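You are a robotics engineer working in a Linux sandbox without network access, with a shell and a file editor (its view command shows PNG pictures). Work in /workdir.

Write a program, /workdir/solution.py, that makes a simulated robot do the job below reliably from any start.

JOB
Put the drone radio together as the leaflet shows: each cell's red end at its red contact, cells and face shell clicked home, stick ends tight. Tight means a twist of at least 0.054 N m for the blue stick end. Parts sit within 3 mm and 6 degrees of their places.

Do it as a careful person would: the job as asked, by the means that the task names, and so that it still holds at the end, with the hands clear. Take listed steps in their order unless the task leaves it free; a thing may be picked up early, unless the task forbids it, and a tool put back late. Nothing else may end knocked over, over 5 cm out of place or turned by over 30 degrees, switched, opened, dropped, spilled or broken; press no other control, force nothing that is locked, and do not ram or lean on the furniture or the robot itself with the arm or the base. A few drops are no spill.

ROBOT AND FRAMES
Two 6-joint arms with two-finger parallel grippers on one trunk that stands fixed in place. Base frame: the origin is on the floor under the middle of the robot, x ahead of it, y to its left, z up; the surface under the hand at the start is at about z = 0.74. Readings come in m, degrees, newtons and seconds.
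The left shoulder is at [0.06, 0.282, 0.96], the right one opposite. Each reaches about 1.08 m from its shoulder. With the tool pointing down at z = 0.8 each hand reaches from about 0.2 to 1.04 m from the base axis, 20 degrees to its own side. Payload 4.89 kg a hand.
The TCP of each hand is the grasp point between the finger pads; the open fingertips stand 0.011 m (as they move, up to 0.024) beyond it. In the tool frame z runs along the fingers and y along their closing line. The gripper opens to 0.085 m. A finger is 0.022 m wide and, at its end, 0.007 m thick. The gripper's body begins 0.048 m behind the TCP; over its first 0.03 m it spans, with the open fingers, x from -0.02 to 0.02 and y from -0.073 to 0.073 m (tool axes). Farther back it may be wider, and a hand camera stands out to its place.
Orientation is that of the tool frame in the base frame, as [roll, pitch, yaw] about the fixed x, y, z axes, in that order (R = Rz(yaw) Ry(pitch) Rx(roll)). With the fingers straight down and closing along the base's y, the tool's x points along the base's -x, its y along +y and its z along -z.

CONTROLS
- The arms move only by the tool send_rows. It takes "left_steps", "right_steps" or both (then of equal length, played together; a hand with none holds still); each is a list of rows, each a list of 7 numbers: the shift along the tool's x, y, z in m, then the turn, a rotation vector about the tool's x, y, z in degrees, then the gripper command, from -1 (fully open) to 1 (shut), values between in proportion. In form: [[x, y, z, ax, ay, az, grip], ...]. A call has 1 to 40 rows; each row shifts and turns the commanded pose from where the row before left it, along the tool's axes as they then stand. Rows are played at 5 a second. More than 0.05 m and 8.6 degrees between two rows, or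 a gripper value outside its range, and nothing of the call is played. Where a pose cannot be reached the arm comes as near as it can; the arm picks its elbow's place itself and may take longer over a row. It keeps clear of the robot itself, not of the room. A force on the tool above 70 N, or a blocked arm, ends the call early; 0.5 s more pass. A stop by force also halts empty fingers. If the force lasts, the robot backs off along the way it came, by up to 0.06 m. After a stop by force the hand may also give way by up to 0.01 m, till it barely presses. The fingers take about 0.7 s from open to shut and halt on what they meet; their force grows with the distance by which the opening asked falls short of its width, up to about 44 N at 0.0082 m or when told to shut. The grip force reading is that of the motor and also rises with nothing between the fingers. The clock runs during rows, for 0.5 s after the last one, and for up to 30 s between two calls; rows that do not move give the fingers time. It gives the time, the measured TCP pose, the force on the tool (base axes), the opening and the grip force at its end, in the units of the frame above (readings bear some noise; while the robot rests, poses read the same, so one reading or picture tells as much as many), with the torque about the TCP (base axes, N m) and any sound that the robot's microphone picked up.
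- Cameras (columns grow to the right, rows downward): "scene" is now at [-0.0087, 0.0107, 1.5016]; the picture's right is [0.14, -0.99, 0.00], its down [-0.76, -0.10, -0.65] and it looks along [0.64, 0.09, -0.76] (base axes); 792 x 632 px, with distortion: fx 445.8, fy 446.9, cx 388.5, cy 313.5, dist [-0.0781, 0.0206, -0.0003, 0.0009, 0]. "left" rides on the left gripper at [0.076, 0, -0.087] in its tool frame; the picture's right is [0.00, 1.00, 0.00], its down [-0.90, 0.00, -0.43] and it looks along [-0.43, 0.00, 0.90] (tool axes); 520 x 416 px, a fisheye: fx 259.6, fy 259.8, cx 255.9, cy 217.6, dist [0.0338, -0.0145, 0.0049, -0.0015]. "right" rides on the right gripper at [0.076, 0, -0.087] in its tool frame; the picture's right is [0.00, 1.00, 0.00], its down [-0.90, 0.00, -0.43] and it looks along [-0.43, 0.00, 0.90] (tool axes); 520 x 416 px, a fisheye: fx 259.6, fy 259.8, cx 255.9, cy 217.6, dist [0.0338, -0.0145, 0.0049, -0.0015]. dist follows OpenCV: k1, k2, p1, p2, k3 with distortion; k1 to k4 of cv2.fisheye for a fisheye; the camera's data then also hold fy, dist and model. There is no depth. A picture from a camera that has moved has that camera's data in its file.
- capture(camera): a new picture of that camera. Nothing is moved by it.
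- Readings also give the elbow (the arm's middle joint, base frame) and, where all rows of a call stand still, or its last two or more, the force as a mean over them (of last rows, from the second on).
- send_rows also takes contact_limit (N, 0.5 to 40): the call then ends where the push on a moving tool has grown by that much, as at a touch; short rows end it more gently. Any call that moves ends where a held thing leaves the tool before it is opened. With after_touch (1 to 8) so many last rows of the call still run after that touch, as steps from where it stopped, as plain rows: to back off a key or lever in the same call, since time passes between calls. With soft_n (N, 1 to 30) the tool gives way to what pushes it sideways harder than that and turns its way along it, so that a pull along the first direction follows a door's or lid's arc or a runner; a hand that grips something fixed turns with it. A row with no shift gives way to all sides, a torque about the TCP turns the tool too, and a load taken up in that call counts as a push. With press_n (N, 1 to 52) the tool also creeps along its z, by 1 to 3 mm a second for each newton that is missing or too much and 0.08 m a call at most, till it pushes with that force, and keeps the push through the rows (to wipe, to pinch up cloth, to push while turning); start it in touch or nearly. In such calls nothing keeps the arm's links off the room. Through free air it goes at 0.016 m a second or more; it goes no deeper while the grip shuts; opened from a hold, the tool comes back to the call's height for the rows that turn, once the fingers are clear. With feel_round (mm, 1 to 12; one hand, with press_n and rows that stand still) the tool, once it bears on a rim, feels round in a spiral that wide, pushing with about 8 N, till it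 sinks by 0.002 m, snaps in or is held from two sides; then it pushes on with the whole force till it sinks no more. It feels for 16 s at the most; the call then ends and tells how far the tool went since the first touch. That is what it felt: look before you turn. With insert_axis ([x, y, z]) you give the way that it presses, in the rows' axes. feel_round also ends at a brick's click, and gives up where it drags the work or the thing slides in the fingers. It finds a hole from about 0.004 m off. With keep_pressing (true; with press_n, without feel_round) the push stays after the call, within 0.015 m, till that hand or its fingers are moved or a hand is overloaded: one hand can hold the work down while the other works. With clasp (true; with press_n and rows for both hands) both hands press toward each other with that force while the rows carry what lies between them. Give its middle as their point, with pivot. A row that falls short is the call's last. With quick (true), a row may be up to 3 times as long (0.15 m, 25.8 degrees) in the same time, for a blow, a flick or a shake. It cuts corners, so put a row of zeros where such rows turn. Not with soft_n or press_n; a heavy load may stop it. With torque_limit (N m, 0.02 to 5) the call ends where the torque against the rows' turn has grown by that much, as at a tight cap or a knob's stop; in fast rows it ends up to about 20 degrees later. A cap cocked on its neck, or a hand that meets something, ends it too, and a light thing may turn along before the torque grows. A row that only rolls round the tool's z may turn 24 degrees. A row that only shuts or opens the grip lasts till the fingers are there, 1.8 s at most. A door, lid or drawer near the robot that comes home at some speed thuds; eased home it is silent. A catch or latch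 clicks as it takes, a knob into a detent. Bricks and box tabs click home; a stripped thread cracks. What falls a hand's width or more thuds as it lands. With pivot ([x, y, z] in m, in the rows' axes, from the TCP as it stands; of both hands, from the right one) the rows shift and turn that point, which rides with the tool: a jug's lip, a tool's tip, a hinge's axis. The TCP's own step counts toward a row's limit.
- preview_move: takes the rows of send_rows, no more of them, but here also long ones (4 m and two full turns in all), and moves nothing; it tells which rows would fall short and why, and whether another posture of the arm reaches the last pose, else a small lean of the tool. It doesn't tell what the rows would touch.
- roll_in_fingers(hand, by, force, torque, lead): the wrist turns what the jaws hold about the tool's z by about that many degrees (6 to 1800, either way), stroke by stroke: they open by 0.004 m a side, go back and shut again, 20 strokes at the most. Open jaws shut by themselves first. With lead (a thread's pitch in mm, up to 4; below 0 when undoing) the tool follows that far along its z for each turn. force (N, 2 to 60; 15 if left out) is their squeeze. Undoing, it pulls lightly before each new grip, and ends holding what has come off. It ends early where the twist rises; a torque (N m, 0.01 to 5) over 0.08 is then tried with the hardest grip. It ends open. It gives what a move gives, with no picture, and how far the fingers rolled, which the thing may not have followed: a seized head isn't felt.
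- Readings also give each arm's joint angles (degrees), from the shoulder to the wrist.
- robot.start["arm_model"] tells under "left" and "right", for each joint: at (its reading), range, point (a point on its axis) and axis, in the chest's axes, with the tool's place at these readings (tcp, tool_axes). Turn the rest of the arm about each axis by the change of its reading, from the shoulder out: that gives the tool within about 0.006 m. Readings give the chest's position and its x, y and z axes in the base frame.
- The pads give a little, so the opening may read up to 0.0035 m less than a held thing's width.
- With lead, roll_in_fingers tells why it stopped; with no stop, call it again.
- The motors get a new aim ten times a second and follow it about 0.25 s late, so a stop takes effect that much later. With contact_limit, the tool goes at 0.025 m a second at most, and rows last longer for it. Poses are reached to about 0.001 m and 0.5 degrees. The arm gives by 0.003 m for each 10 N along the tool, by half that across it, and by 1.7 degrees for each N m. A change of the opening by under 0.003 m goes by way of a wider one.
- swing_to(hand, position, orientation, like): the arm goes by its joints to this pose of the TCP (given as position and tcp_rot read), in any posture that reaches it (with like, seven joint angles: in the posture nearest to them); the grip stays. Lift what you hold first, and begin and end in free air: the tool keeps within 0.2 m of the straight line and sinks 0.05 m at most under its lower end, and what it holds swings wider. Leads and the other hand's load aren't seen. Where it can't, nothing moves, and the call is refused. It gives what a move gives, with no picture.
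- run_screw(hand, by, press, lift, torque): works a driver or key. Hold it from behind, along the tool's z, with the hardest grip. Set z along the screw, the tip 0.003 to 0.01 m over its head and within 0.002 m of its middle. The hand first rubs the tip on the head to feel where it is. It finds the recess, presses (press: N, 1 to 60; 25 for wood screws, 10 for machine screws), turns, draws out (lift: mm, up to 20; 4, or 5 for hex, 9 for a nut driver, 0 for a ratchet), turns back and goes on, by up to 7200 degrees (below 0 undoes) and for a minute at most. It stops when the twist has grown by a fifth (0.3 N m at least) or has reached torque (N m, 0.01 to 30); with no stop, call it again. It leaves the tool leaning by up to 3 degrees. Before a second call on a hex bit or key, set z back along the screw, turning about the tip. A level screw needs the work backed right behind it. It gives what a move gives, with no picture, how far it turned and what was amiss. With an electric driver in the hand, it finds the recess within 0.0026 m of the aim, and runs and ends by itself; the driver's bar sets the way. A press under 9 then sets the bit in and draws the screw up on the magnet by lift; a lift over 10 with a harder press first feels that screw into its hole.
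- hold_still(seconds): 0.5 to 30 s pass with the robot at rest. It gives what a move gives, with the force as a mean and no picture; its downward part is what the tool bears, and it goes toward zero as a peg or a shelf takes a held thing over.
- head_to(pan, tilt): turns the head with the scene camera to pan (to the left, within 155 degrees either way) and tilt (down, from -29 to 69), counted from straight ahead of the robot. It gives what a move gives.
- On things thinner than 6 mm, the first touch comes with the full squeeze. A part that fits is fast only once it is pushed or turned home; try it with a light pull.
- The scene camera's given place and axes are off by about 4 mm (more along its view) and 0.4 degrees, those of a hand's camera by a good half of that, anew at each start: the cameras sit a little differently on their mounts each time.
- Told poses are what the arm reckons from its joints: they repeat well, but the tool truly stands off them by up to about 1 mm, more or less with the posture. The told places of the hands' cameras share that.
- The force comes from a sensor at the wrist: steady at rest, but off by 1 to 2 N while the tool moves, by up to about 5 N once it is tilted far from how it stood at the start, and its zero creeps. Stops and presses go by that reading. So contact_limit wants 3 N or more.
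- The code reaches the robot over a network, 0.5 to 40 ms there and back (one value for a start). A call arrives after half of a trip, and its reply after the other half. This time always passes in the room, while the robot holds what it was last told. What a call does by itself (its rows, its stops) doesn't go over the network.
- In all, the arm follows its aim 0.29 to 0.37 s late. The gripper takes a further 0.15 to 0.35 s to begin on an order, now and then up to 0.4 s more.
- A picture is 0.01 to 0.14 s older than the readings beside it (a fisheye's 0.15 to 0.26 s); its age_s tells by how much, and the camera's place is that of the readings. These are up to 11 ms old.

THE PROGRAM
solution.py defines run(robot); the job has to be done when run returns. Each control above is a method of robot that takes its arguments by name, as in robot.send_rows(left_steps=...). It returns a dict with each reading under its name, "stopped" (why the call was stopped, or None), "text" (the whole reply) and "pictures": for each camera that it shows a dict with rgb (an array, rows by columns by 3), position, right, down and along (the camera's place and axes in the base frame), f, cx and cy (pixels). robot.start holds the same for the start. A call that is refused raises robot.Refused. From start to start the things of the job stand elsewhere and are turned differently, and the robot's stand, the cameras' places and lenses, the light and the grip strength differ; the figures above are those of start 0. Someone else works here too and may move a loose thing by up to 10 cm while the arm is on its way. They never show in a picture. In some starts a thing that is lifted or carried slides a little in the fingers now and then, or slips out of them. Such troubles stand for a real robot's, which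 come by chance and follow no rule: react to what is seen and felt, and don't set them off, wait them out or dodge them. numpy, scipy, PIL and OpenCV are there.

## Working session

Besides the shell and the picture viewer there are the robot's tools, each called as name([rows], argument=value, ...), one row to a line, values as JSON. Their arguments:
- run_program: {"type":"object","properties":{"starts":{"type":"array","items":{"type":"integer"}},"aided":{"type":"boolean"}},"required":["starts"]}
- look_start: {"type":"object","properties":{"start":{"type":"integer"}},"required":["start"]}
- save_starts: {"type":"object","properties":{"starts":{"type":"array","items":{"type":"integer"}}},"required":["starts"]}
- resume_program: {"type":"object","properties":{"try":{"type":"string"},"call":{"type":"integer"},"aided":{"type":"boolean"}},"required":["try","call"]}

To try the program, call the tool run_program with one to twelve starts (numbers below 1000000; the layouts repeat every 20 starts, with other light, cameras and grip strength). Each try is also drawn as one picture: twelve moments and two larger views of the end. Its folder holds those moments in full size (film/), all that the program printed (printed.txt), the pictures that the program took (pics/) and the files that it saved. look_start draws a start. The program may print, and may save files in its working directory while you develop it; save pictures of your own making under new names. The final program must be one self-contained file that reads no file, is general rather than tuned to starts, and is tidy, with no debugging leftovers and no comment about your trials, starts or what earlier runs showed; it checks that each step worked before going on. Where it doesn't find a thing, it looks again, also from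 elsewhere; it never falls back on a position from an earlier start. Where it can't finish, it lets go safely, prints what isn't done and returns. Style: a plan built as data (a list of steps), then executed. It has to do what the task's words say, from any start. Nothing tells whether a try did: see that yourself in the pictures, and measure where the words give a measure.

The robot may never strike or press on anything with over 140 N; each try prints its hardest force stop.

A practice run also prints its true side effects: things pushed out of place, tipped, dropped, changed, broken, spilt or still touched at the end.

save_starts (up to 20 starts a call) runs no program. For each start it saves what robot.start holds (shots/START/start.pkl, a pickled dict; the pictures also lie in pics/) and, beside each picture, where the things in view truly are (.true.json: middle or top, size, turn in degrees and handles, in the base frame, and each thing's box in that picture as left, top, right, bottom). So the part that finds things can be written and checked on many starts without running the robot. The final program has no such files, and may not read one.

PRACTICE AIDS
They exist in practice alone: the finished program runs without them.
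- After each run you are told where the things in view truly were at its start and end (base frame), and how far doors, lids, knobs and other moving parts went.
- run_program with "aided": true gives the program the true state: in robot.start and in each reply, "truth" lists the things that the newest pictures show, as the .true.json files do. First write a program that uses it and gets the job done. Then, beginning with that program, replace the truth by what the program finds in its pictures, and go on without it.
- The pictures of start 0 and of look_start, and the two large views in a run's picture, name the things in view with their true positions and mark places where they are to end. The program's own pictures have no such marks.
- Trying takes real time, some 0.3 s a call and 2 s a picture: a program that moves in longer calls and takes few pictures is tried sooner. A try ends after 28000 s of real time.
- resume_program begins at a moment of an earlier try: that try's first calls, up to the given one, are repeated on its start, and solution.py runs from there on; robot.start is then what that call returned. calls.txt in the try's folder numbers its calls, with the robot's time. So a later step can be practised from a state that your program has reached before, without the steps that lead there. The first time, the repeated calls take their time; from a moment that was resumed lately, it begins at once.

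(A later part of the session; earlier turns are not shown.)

```bash
cd /workdir && cat src/f_bench.py src/g_job.py
```

```text
# ---------------------------------------------------------------------------------------------
# The bench
# ---------------------------------------------------------------------------------------------

PARKING = {'left': (0.35, 0.52, 1.08), 'right': (0.35, -0.52, 1.08)}
SURVEY = [(0.50, 0.38), (0.64, 0.38), (0.64, 0.18), (0.50, 0.18),
          (0.50, -0.02), (0.64, -0.02), (0.64, -0.20), (0.50, -0.20)]
SURVEY_SHIFTS = [(0, 0), (0.05, 0.08), (-0.09, -0.07), (0.04, -0.09)]
SURVEY_HEIGHT = TABLE + 0.26
LOOK_HEIGHT = TABLE + 0.105
CARRY_HEIGHT = TABLE + 0.066
LOW_HEIGHT = TABLE + 0.035
ASIDE = np.array([-0.035, 0.035, 0.0])
NEARBY = 0.13
MAP_STEP = 4 * MM
MAP = np.mgrid[WORK_AREA[0][0]:WORK_AREA[1][0]:MAP_STEP, WORK_AREA[0][1]:WORK_AREA[1][1]:MAP_STEP,
               TABLE:TABLE + 1][..., 0].transpose(1, 2, 0)


def tool_at(xy, z, heading=0):
    return frame([xy[0], xy[1], z], tool_rotation(heading))


def around(xy, reach):
    return np.subtract(xy[:2], reach), np.add(xy[:2], reach)


class Bench:
    """The hands, and what they have seen: the radio, the parts in it and the loose ones."""

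    def __init__(self, robot):
        self.hands = [Hand(robot, side) for side in SHOULDERS]
        self.radio = None
        self.mounted = {BACK.name: (BACK_SHELL, np.eye(4))}
        self.loose = []
        self.bare = None    # which points of the MAP are table with nothing but loose parts on it
        self.close_views = []
        self.shifts = itertools.cycle(SURVEY_SHIFTS)

    @property
    def mapped(self):
        return self.bare is not None

    def radio_bodies(self):
        return [Body(model, self.radio @ place) for model, place in self.mounted.values()]

    def bodies(self, besides=None):
        return self.radio_bodies() + [body_of(part) for part in self.loose if part is not besides]

    def forget(self, part):
        self.loose = [other for other in self.loose if other is not part]

    def note(self, kind, pose):
        """Notes a loose part, in place of any of its kind that was thought to be there."""
        self.loose = [other for other in self.loose if other.kind is not kind
                      or np.linalg.norm((middle_of(*other) - middle_of(kind, pose))[:2]) > 12 * MM]
        self.loose.append(Part(kind, pose))
        return self.loose[-1]

    def hand_for(self, pose):
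        for hand in self.hands:
            if hand.reaches(tool_at(pose[:3, 3], LOOK_HEIGHT + 0.07)):
                return hand
        raise Setback('it is out of reach')

    def park(self, hand):
        goal = tool_at(PARKING[hand.side], PARKING[hand.side][2])
        if apart(hand.aim, goal) > 0.02:
            hand.move(at_height(hand.aim, max(hand.aim[2, 3], SURVEY_HEIGHT)), goal, step=0.04)

    def go(self, hand, goal, over=CARRY_HEIGHT):
        """Takes a hand to a pose, over all that lies on the table and in front of the leaflet."""
        for other in self.hands:
            if other is not hand:
                self.park(other)
        frontier = 1.0 if self.radio is None else self.radio[0, 3] + 0.07
        hand.travel(goal, over + hand.overhang(), frontier)

    def carrying_height(self, hand, goal):
        """The height at which a part clears all on its way. Low is best, in case it should fall."""
        points = np.concatenate([apply(pose, model.lattice(3)) for model, pose in self.bodies()])
        tall = points[points[:, 2] > LOW_HEIGHT - 5 * MM, None, :2]
        way = np.linspace(hand.aim[:2, 3], goal[:2, 3], 16)
        load = apply(hand.held.pose, hand.held.kind.model.lattice(2))
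        berth = np.linalg.norm(load[:, :2], axis=1).max() + 0.03
        return LOW_HEIGHT if np.all(np.linalg.norm(tall - way, axis=-1) > berth) else CARRY_HEIGHT

    def look_from(self, hand, goal, over=CARRY_HEIGHT):
        self.go(hand, goal, over)
        return hand.look()

    def look_twice(self, hand, xy, height=LOOK_HEIGHT):
        """Two close views of a place."""
        above = tool_at(xy, height)
        return [self.look_from(hand, pose) for pose in (shifted(above, ASIDE), above)]

    def survey(self):
        """Looks the whole table over, each time from other places, for the radio and the parts."""
        hand, shift = self.hands[0], next(self.shifts)
        stations = [tool_at(np.add(xy, shift), SURVEY_HEIGHT) for xy in SURVEY]
        views = [self.look_from(hand, pose) for pose in stations if hand.reaches(pose)]
        if not self.spot_radio(views, WORK_AREA, [self.mounted]) and self.radio is None:
            raise Setback('the radio is not in sight')
        self.calibrate(hand)
        self.loose = []
        for kind, count in ((FACE, 1), (GIMBALS, 2), (CELLS, 2), (ENDS, 2)):
            count -= sum(model is kind.model for model, _ in self.mounted.values())
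            for fallen in (False, True):
                if not count:
                    break
                found = sightings(kind, views, WORK_AREA, self.bodies(), fallen, most=10)
                for rating, pose in found[:count]:
                    if rating > 0.65 * kind.rating:
                        self.note(kind, pose)
                        count -= 1
        self.map_table(views)

    def map_table(self, views):
        points = MAP.reshape(-1, 3)
        bare = sum(view.sees(points) * (view.shows_table(points) - 0.65) for view in views) > 0
        bare |= clearance([body_of(part) for part in self.loose], points) < 14 * MM
        self.bare = cv2.medianBlur(bare.reshape(MAP.shape[:2]).astype(np.uint8), 3)

    def free_room(self):
        """A function that tells how far places are from anything that is not bare table."""
        taken = clearance(self.bodies(), MAP.reshape(-1, 3) + UP * 8 * MM) < 8 * MM
        bare = np.pad(self.bare & ~taken.reshape(self.bare.shape), 1)
        room = cv2.distanceTransform(bare, cv2.DIST_L2, 3) * MAP_STEP

        def room_at(places):
            cells = np.round((places - WORK_AREA[0]) / MAP_STEP).astype(int) + 1
            return room[tuple(np.moveaxis(np.clip(cells, 0, np.array(room.shape) - 1), -1, 0))]
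        return room_at

    def obstructed(self, points):
        """At which points the close views show neither table nor any part, but something else."""
        corners = np.array([[[x, y, 0]] for x in (-MM, MM) for y in (-MM, MM)])
        points = (points + corners).reshape(-1, 3)
        free, strange = False, False
        for view in self.close_views:
            eye, seen, table = view.pose[:3, 3], view.sees(points), view.shows_table(points)
            free |= seen & table
            strange |= seen & ~table & (cast(self.bodies(), eye, unit(points - eye))[2] < 0)
        return (strange & ~free).reshape(4, -1).all(axis=0)

    def spot_radio(self, views, area, builds):
        """Searches an area for the radio, in any of the given builds. Tells whether it is there."""
        fits = []
        for parts in builds:
            kind, rise = (FACE, parts[FACE.name][1][2, 3]) if FACE.name in parts else (BACK, 0)
            spots = [(score, pose, view) for view in views
                     for score, pose in spot(kind, view, area, floor=TABLE + rise)[:2]]
            fits += [fit(parts.values(), at_height(pose, TABLE), [view], ON_TABLE)
                     for _, pose, view in best_first(spots)[:6]]
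        return self.adopt(max(fits, key=lambda result: result.quality, default=Fit(None)))

    def measure_radio(self, views, parts, others=()):
        """Brings the radio's pose up to date. Tells whether it is still about where it was."""
        return self.adopt(fit(parts.values(), self.radio, views, ON_TABLE, others))

    def adopt(self, result):
        good = result.quality > 0.45
        if good:
            self.radio = result.pose
        return good

    def find_radio(self, hand, builds, seat):
        """Two close views of a seat in which the radio has been measured; none if it is lost."""
        self.calibrate(hand)
        for _ in range(2):
            place = self.radio[:3, 3]
            views = self.look_twice(hand, (self.radio @ seat)[:3, 3])
            if any(self.measure_radio(views, parts) for parts in builds):
                return views
            views += self.look_twice(hand, place - [0.04, 0, 0], SURVEY_HEIGHT - 0.04)
            if not self.spot_radio(views, around(place, NEARBY), builds):
                break
        return []

    def calibrate(self, hand):
        """Learns from views of the radio how a hand's camera sits on its mount."""
        if hand.calibrated:
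            return
        above = self.radio[:3, 3]
        if hand.camera.hue is None:
            self.look_from(hand, tool_at(above - [0.12, 0.15, 0], SURVEY_HEIGHT))
        stations = [tool_at(above + ASIDE, LOOK_HEIGHT + 0.03)]
        stations += [tool_at(above, LOOK_HEIGHT + 0.01, heading) for heading in (-80, 80, 0)]
        views = [self.look_from(hand, pose) for pose in stations]
        self.spot_radio(views[-1:], around(above, NEARBY), [self.mounted])
        result = fit(self.mounted.values(), self.radio, views, ON_TABLE, calibrate=hand.camera,
                     reaches=(9, 9, 7, 5, 4, 3, 2, 2, 2))
        if result.quality < 0.68:
            hand.camera.correction = np.zeros(6)
            raise Setback('the views of the radio do not agree')
        self.radio, hand.calibrated = result.pose, True

    def look_along(self, hand, pose):
        """A view of one end of a lying stick end, from as low as what stands around it allows."""
        middle, heading = middle_of(ENDS, pose), bearing(pose[:3, 2] * np.copysign(1, pose[0, 2]))
        for lean, back in ((-30, 0), (-15, 0.03), (0, 0.06)):
            rotation = tool_rotation(heading) @ turn('y', lean)
            tool = frame(middle, rotation) @ frame([back, 0, -0.095])
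            sight = np.linspace((tool @ CAMERA_MOUNT)[:3, 3], middle, 40)[:-3]
            if hand.reaches(tool) and clearance(self.bodies(), sight).min() > 6 * MM:
                break
        return self.look_from(hand, tool)

    def way_round(self, hand, pose, views):
        """Tells the ends of a stick end apart."""
        if abs(pose[2, 2]) > 0.95:
            rotation = turn('x', 0 if pose[2, 2] > 0 else 180)
            pose, freedom = centred(STICK_END, rotation, middle_of(ENDS, pose)), ENDS.freedom
        else:
            views, freedom = views + [self.look_along(hand, pose)], ANYHOW
        pose = rate(ENDS, pose, views, self.bodies(), freedom)[1]
        return rate(ENDS, hole_first(pose, views), views, self.bodies(), freedom)[1]

    def sight(self, hand, part):
        """Finds and measures a loose part from close by, also if it was moved or has fallen."""
        self.forget(part)
        kind, xy, known = part.kind, middle_of(*part), self.bodies()
        for height in (LOOK_HEIGHT, LOOK_HEIGHT + 0.06):
            views = self.close_views = self.look_twice(hand, xy, height)
            found = sightings(kind, views, around(xy, NEARBY), known)
            if not found or found[0][0] < 1.35 * kind.rating:
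                found += sightings(kind, views, around(xy, NEARBY), known, fallen=True)
                below = resting(kind.model, part.pose[:3, :3], xy)
                guesses = [part.pose, *guesses_after_fall(kind, below, views[::-1], known)]
                found += [rate(kind, guess, views, known, ANYHOW, fallen=True) for guess in guesses]
            rating, pose = (unexplained(kind, found, known) or [(0, part.pose)])[0]
            close = np.linalg.norm((middle_of(kind, pose) - xy)[:2]) < 0.03
            if rating > kind.rating and (close or height > LOOK_HEIGHT):
                return self.note(kind, self.way_round(hand, pose, views) if kind is ENDS else pose)
            if rating > 0.6 * kind.rating:
                xy = middle_of(kind, pose)
        self.loose = [other for other in self.loose if other.kind is not kind]
        raise Setback(f'the {kind.name} is not where it was')


# ---------------------------------------------------------------------------------------------
# The job
# ---------------------------------------------------------------------------------------------

ATTEMPTS = 20
TOUCH = 4               # N
SNUG = 0.05             # N m
TIGHT = 0.054           # N m
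THREAD_PITCH = 0.7      # mm
THREAD_LENGTH = 2.5 * MM
ROLLING_GAP = 26 * MM

Grasp = namedtuple('Grasp', 'tool width opening slack')


def fingertips(grasp):
    tip = fingertip_depth(grasp.opening)
    return apply(grasp.tool, [[0, side * grasp.opening / 2, tip] for side in (1, -1)])


def sweep(grasp):
    """Points that the fingertips pass as they come down and close."""
    across = np.linspace(grasp.width / 2 + 2 * MM, grasp.opening / 2 + 7 * MM, 5)
    along, tip = np.linspace(-11, 11, 5) * MM, fingertip_depth(grasp.opening)
    return apply(grasp.tool, list(itertools.product(along, [*across, *-across], [tip])))


def awkwardness(tool):
    """The price of turning the hand's camera away from the robot."""
    return (heading_of(tool) / 90) ** 2


def is_near(pose, seat, across, upward, degrees):
    return (apart(pose, seat) < across and pose[2, 3] - seat[2, 3] < upward
            and angle_between(pose[:3, 2], seat[:3, 2]) < degrees)


class Job(Bench):
    """Carries out the steps of the plan."""

    def __init__(self, robot):
        super().__init__(robot)
        self.refused = robot.Refused
        self.blocked = []   # pairs of places at which the fingertips have failed to take a part
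        self.attempt = 0    # how many attempts at the present step have failed

    def next_of(self, steps):
        """The next step. Of twin seats the farther is filled first, to keep the way clear."""
        kind, action = steps[0].kind, steps[0].action
        twins = [step for step in steps[:2] if step.kind is kind and step.action is action]
        poses = [part.pose for part in self.loose if part.kind is kind]
        ways = [sum(apart(self.radio @ step.seat, pose) for pose in poses) for step in twins]
        return twins[np.argmax(ways)]

    def carry_out(self, step):
        """Attempts a step until it has worked. Tells whether it has."""
        for self.attempt in range(ATTEMPTS):
            try:
                self.free_hands()
                step.action(self, step)
                return True
            except (Setback, self.refused) as setback:
                print(f'{title(step)}: {setback}')
        return False

    def free_hands(self):
        """Leaves both hands empty, open and above the work."""
        for hand in self.hands:
            if hand.held:
                self.set_down(hand)
            if hand.lost:
                self.note(*hand.lost)
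                hand.lost = None
            if hand.grip > -1:
                self.let_go(hand)

    def let_go(self, hand):
        """Opens the fingers a little, draws them back and opens them fully."""
        if hand.pinching:
            hand.open(hand.gap + 8 * MM)
        clear = hand.aim @ frame(-UP * 0.03)
        hand.move(clear, at_height(clear, max(clear[2, 3], LOOK_HEIGHT)))
< truncated lines 323-327 >
...held.pose)
        self.let_go(hand)

    # Taking a part

    def choose_grasp(self, hand, part, seat):
        """The best way to take a part, given the room around it and the way it is to be mounted."""
        kind, pose = part
        others = [body for body in self.bodies(besides=part) if apart(body.pose, pose) < 0.3]
        far_back = ramp(pose[0, 3] - self.radio[0, 3], -0.1, 0.05)
        lowest, best = np.inf, None
        for price, tool in sorted(pinches(part), key=lambda pair: pair[0]):
            price += far_back * max(0, -tool[0, 2]) * 20 + (0.2 + far_back) * awkwardness(tool)
            if price > lowest or not all(map(hand.reaches, (tool, shifted(tool, UP * 0.08)))):
                continue
            held = Part(kind, inverse(tool) @ pose)
            price += awkwardness(setting(held, seat)) if self.suits(hand, held, seat) else 5
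            width = width_of(held)
            over_table = max(0, TABLE + 1.5 * MM - apply(tool, gripper_points(width))[:, 2].min())
            slack = max(0, kind.slack - over_table)
            for rise, play in itertools.product((0, 0.5, 1), (kind.play, 5 * MM)):
                total = price + 4 * rise + 2 * (play < kind.play)
                if total < lowest:
                    raised = shifted(tool, UP * over_table) @ frame(-UP * rise * slack)
                    grasp = Grasp(raised, width, width + play, (1 - rise) * slack)
                    total += self.crowding(grasp, others)
                    if total < lowest:
                        lowest, best = total, grasp
        if best is None:
            raise Setback(f'the {kind.name} cannot be taken as it lies')
        return best

    def crowding(self, grasp, others):
        """The price of a grasp's coming near to other things, or to one that has failed."""
        points = apply(grasp.tool, gripper_points(grasp.opening))
        room = clearance(others, points[points[:, 2] < CARRY_HEIGHT]).min()
        tips = fingertips(grasp)
        gaps = [min(np.linalg.norm(tips - pair[::order], axis=1).max() for order in (1, -1))
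                for pair in self.blocked]
        return (30 * ramp(room, 2 * MM, -2 * MM) + 15 * ramp(np.array(gaps), 12 * MM, 2 * MM).sum()
                + 20 * min(self.attempt, 3) * np.sqrt(self.obstructed(sweep(grasp)).mean()))

    def suits(self, hand, held, seat):
        """Whether a part can be mounted as it is held."""
        tool = setting(held, seat)
        fingers = apply(tool, gripper_points(width_of(held) + 6 * MM))
        return (hand.reaches(tool) and np.linalg.norm(lean_of(tool)) < 15
                and clearance(self.radio_bodies(), fingers[fingers[:, 2] < CARRY_HEIGHT]).min() > 0)

    def pick(self, hand, part, seat):
        kind, grasp = part.kind, self.choose_grasp(hand, part, seat)
        view = self.look_from(hand, grasp.tool @ frame(-UP * 0.065))
        others = self.bodies(besides=part)
        rating, pose = rate(kind, part.pose, [view], others, (2, 2, 0.1, 0.1, 0.1, 2))
        if rating < 0.6 * kind.rating:
            pose = part.pose
            if overlap(kind, pose, [view], others) < 0.35:
                raise Setback(f'the {kind.name} has been moved')
        tool = pose @ inverse(part.pose) @ grasp.tool
        hand.open(grasp.opening)
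        hand.move(tool @ frame(-UP * 0.05))
        if not hand.feel(tool, TOUCH, step=5 * MM):
            if np.linalg.norm((tool - hand.pose)[:3, 3]) > grasp.slack + MM:
                self.blocked.append(fingertips(grasp))
                raise Setback('the fingers met something')
            hand.move(hand.aim @ frame(-UP * 1.5 * MM))
        hand.shut()
        if not -4 * MM < hand.gap - grasp.width < 2 * MM:
            self.blocked.append(fingertips(grasp))
            raise Setback(f'the fingers missed the {kind.name}')
        in_tool = inverse(hand.pose) @ pose
        hand.held = Part(kind, shifted(in_tool, [0, -apply(in_tool, UP * kind.pinch)[1], 0]))
        self.forget(part)

    def weigh_up(self, hand, view):
        """Measures how the held part sits in the fingers, where it may have slid."""
        kind, in_tool = hand.held
        pinch = frame(apply(in_tool, UP * kind.pinch))
        best, pose = 0, None
        for down, across, tilt in itertools.product((0, 4, 8), (0, 5, -5), (0, 10, -10)):
            slide = frame(np.array([across, 0, down]) * MM, turn('y', tilt))
            guess = hand.pose @ pinch @ slide @ inverse(pinch) @ in_tool
            rating, found = rate(kind, guess, [view], self.bodies(), IN_FINGERS, hand.pose[:3, :3])
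            if rating > best:
                best, pose = rating, found
            if best > 1.2 * kind.rating:
                break
        if best < 0.7 * kind.rating:
            raise Setback(f'the {kind.name} has slid out of true')
        hand.held = Part(kind, inverse(hand.pose) @ pose)
        return Body(kind.model, pose)

    # Setting a part down

    def set_down(self, hand):
        """Puts the held part on bare table, the right way up as far as the hand can lean."""
        for tool in self.landings(hand):
            self.go(hand, shifted(tool, UP * 0.025), CARRY_HEIGHT + 0.015)
            hand.feel(shifted(tool, -UP * 8 * MM), TOUCH)
            if hand.pose[2, 3] < tool[2, 3] + 8 * MM:
                break
        self.release(hand)

    def landings(self, hand):
        """Poses of the tool at which the held part can be set down, best first."""
        kind, in_tool = hand.held
        lean = righting(hand.held)[0]
        points = np.r_[apply(in_tool, kind.model.lattice()), gripper_points(hand.gap + kind.play)]
        places = MAP[::3, ::3].reshape(-1, 3)
        places = places[places[:, 0] < self.radio[0, 3] + 0.02]
        room = self.free_room()
        rated = []
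        for heading in (-120, -90, -60, 60, 90) if abs(lean) > 20 else (-90, -45, 0, 45, 90):
            rotation = tool_rotation(heading) @ turn('y', lean)
            offsets = points @ rotation.T
            rise = -offsets[:, 2].min()
            low = offsets[offsets[:, 2] + rise < 0.045, :2]
            low = np.unique(np.round(low / MAP_STEP), axis=0) * MAP_STEP
            merit = np.minimum(room(places[:, None, :2] + low).min(1), 0.03)
            merit += np.minimum(room(places[:, :2]), 0.06) / 2
            merit -= 0.03 * np.linalg.norm(places - hand.aim[:3, 3], axis=1)
            rated += [(merit[i], frame(places[i] + UP * rise, rotation))
                      for i in np.argsort(-merit)[:300]]
        tools = []
        for _, tool in best_first(rated):
            stretch = hand.posture(tool_at(tool[:3, 3], LOOK_HEIGHT)).stretch
            handy = hand.reaches(tool) and 0.3 < stretch < 0.68
            if handy and len(tools) < 3 and all(apart(tool, other) > 0.06 for other in tools):
                tools.append(tool)
        return tools

    # The steps

    def mount(self, step):
        """Takes a part and puts it in its place. One that is nearly there is first pushed on."""
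        if self.attempt and self.mapped and self.is_seated(step, self.hand_for(self.radio)):
            return
        if not any(part.kind is step.kind for part in self.loose):
            self.survey()
        parts = [part for part in self.loose if part.kind is step.kind]
        if not parts:
            raise Setback(f'no loose {step.kind.name} is in sight')
        part = min(parts, key=lambda part: apart(part.pose, self.radio @ step.seat))
        hand = self.hand_for(part.pose)
        self.calibrate(hand)
        part, seat = self.sight(hand, part), self.radio @ step.seat
        self.pick(hand, part, seat)
        if not (step.clicks and self.attempt % 3 and is_near(part.pose, seat, 6 * MM, 8 * MM, 10)):
            self.bring(hand, step)
        self.insert(hand, step)
        if not self.is_seated(step, hand):
            raise Setback('it is not home')

    def bring(self, hand, step):
        """Carries the held part to just above its seat, measuring both on the way down."""
        tool, radio = self.setting_for(hand, step), self.radio
        hides_radio = step.kind is FACE
        if hides_radio:
            tool = shifted(tool, -np.copysign(0.14, tool[0, 1]) * tool[:3, 1])
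        over = self.carrying_height(hand, tool)
        view = self.look_from(hand, at_height(tool, over + hand.overhang()), over)
        self.take_stock(hand, view, radio_shows=True)
        if hides_radio and apart(radio, self.radio) < 2 * MM:
            self.radio = radio
        tool = shifted(self.setting_for(hand, step), UP * step.lead_in)
        view = self.look_from(hand, tool, self.carrying_height(hand, tool))
        self.take_stock(hand, view, radio_shows=not hides_radio)

    def setting_for(self, hand, step):
        if not self.suits(hand, hand.held, self.radio @ step.seat):
            raise Setback(f'the {step.kind.name} has to be taken afresh')
        return setting(hand.held, self.radio @ step.seat)

    def take_stock(self, hand, view, radio_shows):
        held = self.weigh_up(hand, view)
        if radio_shows and not self.measure_radio([view], self.mounted, [held]):
            raise Setback('the radio has been moved')

    def insert(self, hand, step):
        """Pushes the held part home, feeling for the way in if it bears on a rim."""
        tool = self.setting_for(hand, step)
        hand.sounds = ''
        hand.move(at_height(tool, min(hand.aim[2, 3], tool[2, 3] + step.lead_in - 2 * MM)))
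        hand.feel(shifted(tool, -UP * 8 * MM), step.push)
        for search in ({}, {'feel_round': 3}):
            if hand.pose[2, 3] - tool[2, 3] > 2.5 * MM and 'snap' not in hand.sounds:
                hand.send([STILL] * 5, press_n=max(step.push, 8), **search)
        if step.clicks and 'snap' not in hand.sounds:
            hand.feel(shifted(hand.aim, -UP * 12 * MM), 1.6 * step.push)
        self.release(hand)

    def is_seated(self, step, hand):
        """Looks at the radio and tells whether the part of a step is in its place."""
        kind = step.kind
        before = {name: part for name, part in self.mounted.items() if name != step.name}
        after = {**before, step.name: (kind.model, step.seat)}
        views = self.find_radio(hand, [after, before], step.seat)
        self.mounted = before
        if not views:
            return False
        seat = self.radio @ step.seat
        rating, pose = rate(kind, seat, views, self.radio_bodies(), (3, 3, 5, 4, 4, 4))
        if rating < kind.rating:
            return False
        part = self.note(kind, pose)
        if is_near(pose, seat, 2.8 * MM, step.leeway, 6):
            self.forget(part)
            self.mounted = after
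        return self.mounted is after

    def tighten(self, step):
        """Screws a stick end down and proves the twist that it bears."""
        if self.attempt:
            self.mount(step)
        kind, seat = step.kind, self.radio @ step.seat
        home = replace(step, seat=shifted(step.seat, -UP * THREAD_LENGTH), leeway=1.8 * MM)
        grip = apply(seat, UP * (kind.pinch - kind.depth + fingertip_depth(0) - THREAD_LENGTH))
        hand, tool = self.hand_for(seat), tool_at(grip, grip[2])
        self.go(hand, shifted(tool, UP * 0.03))
        hand.open(ROLLING_GAP)
        for _ in range(6):
            if not hand.feel(tool, TOUCH, step=5 * MM):
                raise Setback('the fingers met something')
            reply = hand.call('roll_in_fingers', resync=True, hand=hand.side, by=720,
                              lead=THREAD_PITCH, force=15, torque=SNUG)
            hand.open(ROLLING_GAP)
            hand.move(shifted(tool, UP * 2 * MM))
            if 'twist' in reply['text'] and self.bears_twist(hand, tool):
                self.let_go(hand)
                if not self.is_seated(home, hand):
                    raise Setback('it is stiff but not down')
                return
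        raise Setback('it does not come tight')

    def bears_twist(self, hand, tool):
        """Turns a stick end on in small steps, with the hardest grip. Tells whether it is tight.

        It stops when the torque is well above what is asked for; a weak grip slips sooner.
        """
        hand.move(shifted(tool, UP * MM))
        zero, twists = np.mean([hand.twist(2.5) for _ in range(8)]), [0, 0]
        hand.shut()
        hand.feel(shifted(hand.aim, -UP * 3 * MM), TOUCH)
        while len(twists) < 15 and np.mean(twists[-3:]) < 1.4 * TIGHT:
            twists.append(hand.twist(2.5) - zero)
        hand.open(ROLLING_GAP)
        return len(twists) < 15 or np.mean(twists[-10:]) >= TIGHT


# ---------------------------------------------------------------------------------------------
# The plan
# ---------------------------------------------------------------------------------------------

@dataclass(eq=False)
class Step:
    """What is to be done with a part. Right and left are those of someone who holds the radio."""
    action: callable
    name: str
    seat: np.ndarray    # the part's place in the back shell
    kind: Kind
    leeway: float       # by how much it may seem to stand above that place
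    lead_in: float      # the height over it at which the part is still clear of everything
    push: float         # N, to put it there
    clicks: bool = False


def seat_at(x, y, z, rotation=np.eye(3)):
    """A pose in the back shell, in millimetres."""
    return frame(np.array([x, y, z]) * MM, rotation)


IN_BAY = dict(kind=CELLS, leeway=2 * MM, lead_in=18 * MM, push=12, clicks=True)
IN_POCKET = dict(kind=GIMBALS, leeway=3 * MM, lead_in=14 * MM, push=8)
ON_SHELL = dict(kind=FACE, leeway=1.5 * MM, lead_in=24 * MM, push=12, clicks=True)
ON_STICK = dict(kind=ENDS, leeway=3.5 * MM, lead_in=11 * MM, push=5)
RED_END_RIGHT = turn('y', 90)

PLAN = [
    Step(Job.mount, 'right cell', seat_at(40, -31, 17, RED_END_RIGHT), **IN_BAY),
    Step(Job.mount, 'left cell', seat_at(-40, -31, 17, RED_END_RIGHT), **IN_BAY),
    Step(Job.mount, 'right gimbal', seat_at(48, 22, 4.5), **IN_POCKET),
    Step(Job.mount, 'left gimbal', seat_at(-48, 22, 4.5), **IN_POCKET),
    Step(Job.mount, 'face shell', seat_at(0, 0, 14.2), **ON_SHELL),
    Step(Job.mount, 'right stick end', seat_at(48, 22, 43.5), **ON_STICK),
    Step(Job.tighten, 'right stick end', seat_at(48, 22, 43.5), **ON_STICK),
    Step(Job.mount, 'left stick end', seat_at(-48, 22, 43.5), **ON_STICK),
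    Step(Job.tighten, 'left stick end', seat_at(-48, 22, 43.5), **ON_STICK),
]


def title(step):
    return f'{step.action.__name__} the {step.name}'


def run(robot):
    job = Job(robot)
    undone = list(PLAN)
    while undone and job.carry_out(step := job.next_of(undone)):
        undone.remove(step)
    try:
        job.free_hands()
        for hand in job.hands:
            job.park(hand)
    except (Setback, robot.Refused) as setback:
        print(f'The hands could not be drawn clear: {setback}')
    print('Not done: ' + ', '.join(map(title, undone)) if undone else 'The radio is together.')
```

```bash
cd /workdir && cat src/a_geom.py src/b_models.py
```

```text
"""Puts the drone radio together: cells, gimbals, face shell and stick ends.

The parts are found by matching solid models of them to the cameras' pictures. Poses are
4 x 4 matrices in the base frame, lengths are metres and angles degrees unless noted.
"""
import functools
import itertools
from collections import namedtuple
from dataclasses import dataclass, field, replace

import cv2
import numpy as np
from scipy.spatial.transform import Rotation

MM = 0.001
TABLE = 0.740
UP = np.array([0.0, 0.0, 1.0])


# ---------------------------------------------------------------------------------------------
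# Frames
# ---------------------------------------------------------------------------------------------

def turn(axes, degrees):
    return Rotation.from_euler(axes, degrees, degrees=True).as_matrix()


def spun(degrees):
    """The rotation by a rotation vector."""
    return Rotation.from_rotvec(degrees, degrees=True).as_matrix()


def frame(origin=(0.0, 0.0, 0.0), rotation=np.eye(3)):
    pose = np.eye(4)
    pose[:3, :3], pose[:3, 3] = rotation, origin
    return pose


def inverse(pose):
    return frame(-pose[:3, :3].T @ pose[:3, 3], pose[:3, :3].T)


def apply(pose, points):
    return np.asarray(points) @ pose[:3, :3].T + pose[:3, 3]


def shifted(pose, shift):
    return frame(pose[:3, 3] + shift, pose[:3, :3])


def at_height(pose, z):
    return shifted(pose, UP * (z - pose[2, 3]))


def nudged(pose, twist, axes=np.eye(3)):
    """The pose shifted by twist[:3] and turned about its origin by twist[3:] (radians)."""
    spin = Rotation.from_rotvec(axes @ twist[3:]).as_matrix()
    return frame(pose[:3, 3] + axes @ twist[:3], spin @ pose[:3, :3])


def unit(vectors):
    return vectors / np.maximum(np.linalg.norm(vectors, axis=-1, keepdims=True), 1e-12)


def angle_between(a, b):
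    return np.degrees(np.arccos(np.clip(unit(a) @ unit(b), -1, 1)))


def bearing(vector):
    return np.degrees(np.arctan2(vector[1], vector[0]))


def wrap(degrees):
    return (degrees + 180) % 360 - 180


def apart(a, b):
    """Horizontal distance between the origins of two poses."""
    return np.linalg.norm(a[:2, 3] - b[:2, 3])


def ramp(values, zero, one):
    """0 up to one bound, 1 from the other on, and in proportion between them."""
    return np.clip((values - zero) / (one - zero), 0, 1)


def best_first(scored):
    """Tuples that begin with a score, sorted by it."""
    return sorted(scored, key=lambda entry: -entry[0])


# ---------------------------------------------------------------------------------------------
# Solid models
# ---------------------------------------------------------------------------------------------

# Where two finishes meet, the one listed first tells how the edge looks: its side is the higher
# one in the given mix of red, green and blue. Polished steel mirrors its surroundings.
FINISHES = ('red', 'green', 'blue', 'ring', 'steel', 'black', 'gloss', 'white', 'none')
RED, GREEN, BLUE, RING, STEEL, BLACK, GLOSS, WHITE, NONE = range(len(FINISHES))
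EDGE_MIX = np.array([[1, -1, 0], [-1, 1, 0], [-1, 0, 1], [0, 0, 1], [0, 0, 0], [-1, 0, 0],
                     [-1, 0, 0], [0, 0, 1], [0, 0, 0]], np.float32)
SHADE_OF = np.array([RED, GREEN, BLUE, WHITE, STEEL, BLACK, BLACK, WHITE, NONE])

# On a toppled gimbal the polished ring shows white where it faces up, and the black case may shine.
ON_ITS_SIDE = np.array([RED, GREEN, BLUE, STEEL, RING, GLOSS, GLOSS, WHITE, NONE])

SKIN = 0.5 * MM  # by how much the parts are bigger than they look

Solid = namedtuple('Solid', 'finish round centre half traced')


def box(finish, x, y, half_x, half_y, bottom, top, traced=True):
    """A box, in millimetres. The outline of a traced solid is used to measure poses."""
    return Solid(finish, False, np.array([x, y, (bottom + top) / 2]) * MM,
                 np.array([half_x, half_y, (top - bottom) / 2]) * MM, traced)


def rod(finish, x, y, radius, bottom, top, traced=True):
    """An upright cylinder, in millimetres."""
    return box(finish, x, y, radius, radius, bottom, top, traced)._replace(round=True)


class Model:
    """A union of boxes and cylinders."""

    def __init__(self, solids, spacing=1.5 * MM):
        self.solids, self.spacing = solids, spacing
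        self.finish = np.array([s.finish for s in solids])
        self.round = np.array([s.round for s in solids])
        self.centres = np.array([s.centre for s in solids])
        self.halves = np.array([s.half for s in solids])
        low, high = (self.centres - self.halves).min(0), (self.centres + self.halves).max(0)
        self.middle, self.half = (low + high) / 2, (high - low) / 2
        self.radius = np.linalg.norm(self.half)
        self.creases = [line for s in solids if s.traced for line in self._creases(s)]

    def _line(self, middle, direction, half):
        steps = np.linspace(-half, half, max(1, int(2 * half / self.spacing)) + 2)[1:-1]
        return middle + steps[:, None] * direction, np.tile(direction, (len(steps), 1))

    def _creases(self, solid):
        axes, faces = np.eye(3), (1, -1) if solid.half[2] > 0.3 * MM else (1,)
        if solid.round:
            count = max(12, int(2 * np.pi * solid.half[0] / self.spacing))
            angles = np.linspace(0, 2 * np.pi, count, endpoint=False)
            out = np.column_stack([np.cos(angles), np.sin(angles), 0 * angles])
            for side in faces:
                yield solid.centre + solid.half * (out + side * UP), np.cross(UP, out)
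            return
        for along in np.flatnonzero(solid.half > 0.9 * self.spacing):
            first, second = np.delete(axes, along, axis=0)
            for one, other in itertools.product((1, -1), faces):
                middle = solid.centre + solid.half * (one * first + other * second)
                yield self._line(middle, axes[along], 0.92 * solid.half[along])

    def outline(self, eye):
        """Points and tangents of all edges that may show from a point of the model's frame."""
        lines = list(self.creases)
        for solid in self.solids:
            offset = (eye - solid.centre)[:2]
            distance = np.linalg.norm(offset)
            if solid.round and solid.traced and solid.half[2] > 2 * MM and distance > solid.half[0]:
                for side in (1, -1):
                    angle = np.arctan2(offset[1], offset[0])
                    angle += side * np.arccos(solid.half[0] / distance)
                    middle = solid.centre + solid.half * [np.cos(angle), np.sin(angle), 0]
                    lines.append(self._line(middle, UP, solid.half[2]))
        return [np.concatenate(column) for column in zip(*lines)]

    def cast(self, eye, rays):
        """Distance and finish that each unit ray from the eye meets first."""
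        depth, finish = np.full(len(rays), np.inf), np.full(len(rays), NONE)
        ahead = rays @ (self.middle - eye)
        close = np.flatnonzero(np.sum((self.middle - eye) ** 2) - ahead ** 2 < self.radius ** 2)
        rays = np.where(np.abs(rays[close]) < 1e-9, 1e-9, rays[close])
        offset = eye - self.centres
        enter, leave = np.zeros((len(rays), len(offset))), np.inf
        for axis in range(3):
            middle = np.outer(1 / rays[:, axis], -offset[:, axis])
            spread = np.outer(1 / np.abs(rays[:, axis]), self.halves[:, axis])
            enter, leave = np.maximum(enter, middle - spread), np.minimum(leave, middle + spread)
        if self.round.any():
            flat = offset[self.round, :2]
            a, b = np.sum(rays[:, :2] ** 2, 1)[:, None], rays[:, :2] @ flat.T
            c = np.sum(flat ** 2, 1) - self.halves[self.round, 0] ** 2
            root = np.sqrt(np.maximum(b * b - a * c, 0))
            enter[:, self.round] = np.maximum(enter[:, self.round], (-b - root) / a)
            leave[:, self.round] = np.minimum(leave[:, self.round], (-b + root) / a)
        enter[enter >= leave] = np.inf
        depth[close] = enter.min(1)
        finish[close] = np.where(np.isfinite(depth[close]), self.finish[enter.argmin(1)], NONE)
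        return depth, finish

    def lowest(self, rotation):
        """The height of the lowest point over the origin when the model is so turned."""
        halves = np.abs(rotation[2]) * self.halves
        across = np.where(self.round, np.hypot(*halves[:, :2].T), halves[:, :2].sum(1))
        return np.min(self.centres @ rotation[2] - across - halves[:, 2]) - SKIN

    def lattice(self, count=5):
        """Points that fill the bounds of the solids, so many along each edge."""
        steps = np.array(list(itertools.product(np.linspace(-1, 1, count), repeat=3)))
        return (self.centres[:, None] + self.halves[:, None] * steps).reshape(-1, 3)

    def distance(self, points):
        """Distance of each point from the model; negative inside."""
        offset = np.abs(points[:, None] - self.centres)
        excess = offset - self.halves
        radial = np.hypot(offset[..., 0], offset[..., 1]) - self.halves[:, 0]
        excess[:, self.round, 0], excess[:, self.round, 1] = radial[:, self.round], -1
        outside = np.linalg.norm(np.maximum(excess, 0), axis=-1)
        return (outside + np.minimum(excess.max(-1), 0)).min(1)


Body = namedtuple('Body', 'model pose')


def cast(bodies, eye, rays):
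    """Distance, finish and index of the body that each ray meets first."""
    depth, finish = np.full(len(rays), np.inf), np.full(len(rays), NONE)
    owner = np.full(len(rays), -1)
    for index, (model, pose) in enumerate(bodies):
        hit, hit_finish = model.cast(apply(inverse(pose), eye), rays @ pose[:3, :3])
        if model is GIMBAL and pose[2, 2] < 0.7:
            hit_finish = ON_ITS_SIDE[hit_finish]
        first = hit < depth
        depth[first], finish[first], owner[first] = hit[first], hit_finish[first], index
    return depth, finish, owner


def clearance(bodies, points):
    """Distance of each point from the nearest of the bodies."""
    gaps = [model.distance(apply(inverse(pose), points)) for model, pose in bodies]
    return np.min(gaps, axis=0) if gaps else np.full(len(points), np.inf)


def back_shell_model():
    """x runs along the shell towards the cells' red contacts, y towards the antenna."""
    solids = [box(BLACK, 0, 0, 84.6, 58.6, 0, 3.7, False), box(GREEN, 0, 21, 19.9, 28.9, 3.7, 5.4),
              box(BLACK, 0, 65, 4, 6, 3, 11, False), box(BLACK, 0, 75.5, 20, 4.5, 2, 12, False)]
    solids += [box(BLACK, x, y, half, half, 5.4, 6.2) for x, y, half in
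               ((0, 20, 6), (-10, 40, 3), (9, 39, 2.5), (-8, 2, 2), (10, 2, 2))]
    for side in (1, -1):
        bay, pocket = 40 * side, 48 * side
        solids += [box(BLACK, 83.5 * side, 0, 1.5, 54, 3.7, 13),
                   box(BLACK, 0, 57.5 * side, 80, 1.5, 3.7, 13),
                   box(RED, bay + 10, -31, 5.2, 1.7, 3.7, 3.9),
                   box(RED, bay + 10, -31, 1.7, 5.2, 3.7, 3.9),
                   box(RED, bay + 34.6, -31, 1.6, 6.1, 3.7, 21.7),
                   box(STEEL, bay - 34.5, -31, 1.5, 6, 3.7, 22, False)]
        for end in (1, -1):
            solids += [rod(BLACK, 80 * side, 54 * end, 5, 3.7, 13, False),
                       box(BLACK, pocket + 22 * end, 22, 1.7, 23.3, 3.7, 10.85, end != side),
                       box(BLACK, pocket, 22 + 21.8 * end, 23.3, 1.5, 3.7, 11, False),
                       box(BLACK, bay + 22 * end, -31, 2.5, 12, 3.7, 8, False),
                       box(BLACK, bay + 22 * end, -41.5, 2.5, 1.5, 3.7, 20, False),
                       box(BLACK, bay + 22 * end, -20.5, 2.5, 1.5, 3.7, 20, False)]
    return Model(solids, 2 * MM)


def face_shell_model():
    """The axes are those of the back shell; the lug in the middle is its handle."""
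    solids = [box(WHITE, 0, 0, 85, 54, 0.5, 20), box(WHITE, 0, 0, 80, 59, 0.5, 20),
              box(STEEL, 0, 0, 6, 11, 20, 34, False),
              box(BLACK, 0, -36, 26.8, 13.8, 20, 20.1),
              box(STEEL, 0, -36, 23.5, 10.7, 20, 20.2, False)]
    for side in (1, -1):
        solids.append(rod(BLACK, 48 * side, 22, 18.3, 20, 20.05, False))
        solids += [rod(WHITE, 80 * side, y, 5, 0.5, 20, False) for y in (54, -54)]
        solids += [rod(BLACK, x * side, y, 3.9, 20, 21.4)
                   for x, y in ((42, -28), (42, -43), (58, -35))]
    return Model(solids, 2 * MM)


BACK_SHELL = back_shell_model()
FACE_SHELL = face_shell_model()
CELL = Model([rod(GREEN, 0, 0, 8.7, -32.3, 19.5), rod(RED, 0, 0, 8.7, 19.5, 32.2),
              rod(STEEL, 0, 0, 7, -32.4, -32, False), rod(STEEL, 0, 0, 3.5, 32, 33, False)])
GIMBAL = Model([box(BLACK, 0, 0, 19.9, 19.9, 0.6, 21.1), rod(STEEL, 0, 0, 18, 21.1, 29.7, False),
                rod(STEEL, 0, 0, 18.05, 21.1, 21.2), rod(RING, 0, 0, 18.1, 29.7, 29.9),
                rod(BLACK, 0, 0, 14.35, 29.9, 30.15), rod(STEEL, 0, 0, 2.2, 30, 45, False)])
STICK_END = Model([rod(BLUE, 0, 0, 6.05, 0.7, 13), rod(BLUE, 0, 0, 6.4, 13, 15.6, False),
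                   rod(BLUE, 0, 0, 6.85, 15.6, 17.6)], 1 * MM)


def fingertip_depth(gap):
    """How far the fingertips stand beyond the TCP at an opening."""
    return np.interp(gap / MM, (0, 21, 32, 42, 64, 85), (24, 24.2, 23.2, 22, 17.7, 10.7)) * MM


def gripper_model(gap):
    """Fingers, their links and the palm, in the tool frame."""
    inner, tip = gap / 2 / MM, fingertip_depth(gap) / MM
    solids = [box(NONE, 0, 0, 38, 40, -110, -62, False)]
    for side in (1, -1):
        solids += [box(NONE, 0, side * (inner + 3.8), 11.3, 4, tip - 40, tip, False),
                   box(NONE, 0, side * (inner + 11), 7, 4, tip - 40, tip - 11, False),
                   box(NONE, 0, side * (inner + 11), 14, 9, tip - 60, tip - 36, False),
                   box(NONE, 0, side * (inner + 28), 14, 10, tip - 70, tip - 42, False),
                   box(NONE, 0, side * (inner / 4 + 40), 20, 24, -85, tip - 60, False)]
    return Model(solids)


@functools.lru_cache(maxsize=None)
def gripper_points(gap):
    """Points on the gripper, its camera and the wrist, in the tool frame."""
    behind = Model([box(NONE, 68, 0, 28, 22, -112, -76), box(NONE, 0, 0, 42, 42, -260, -110)])
    return np.r_[gripper_model(gap).lattice(), behind.lattice()]
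```

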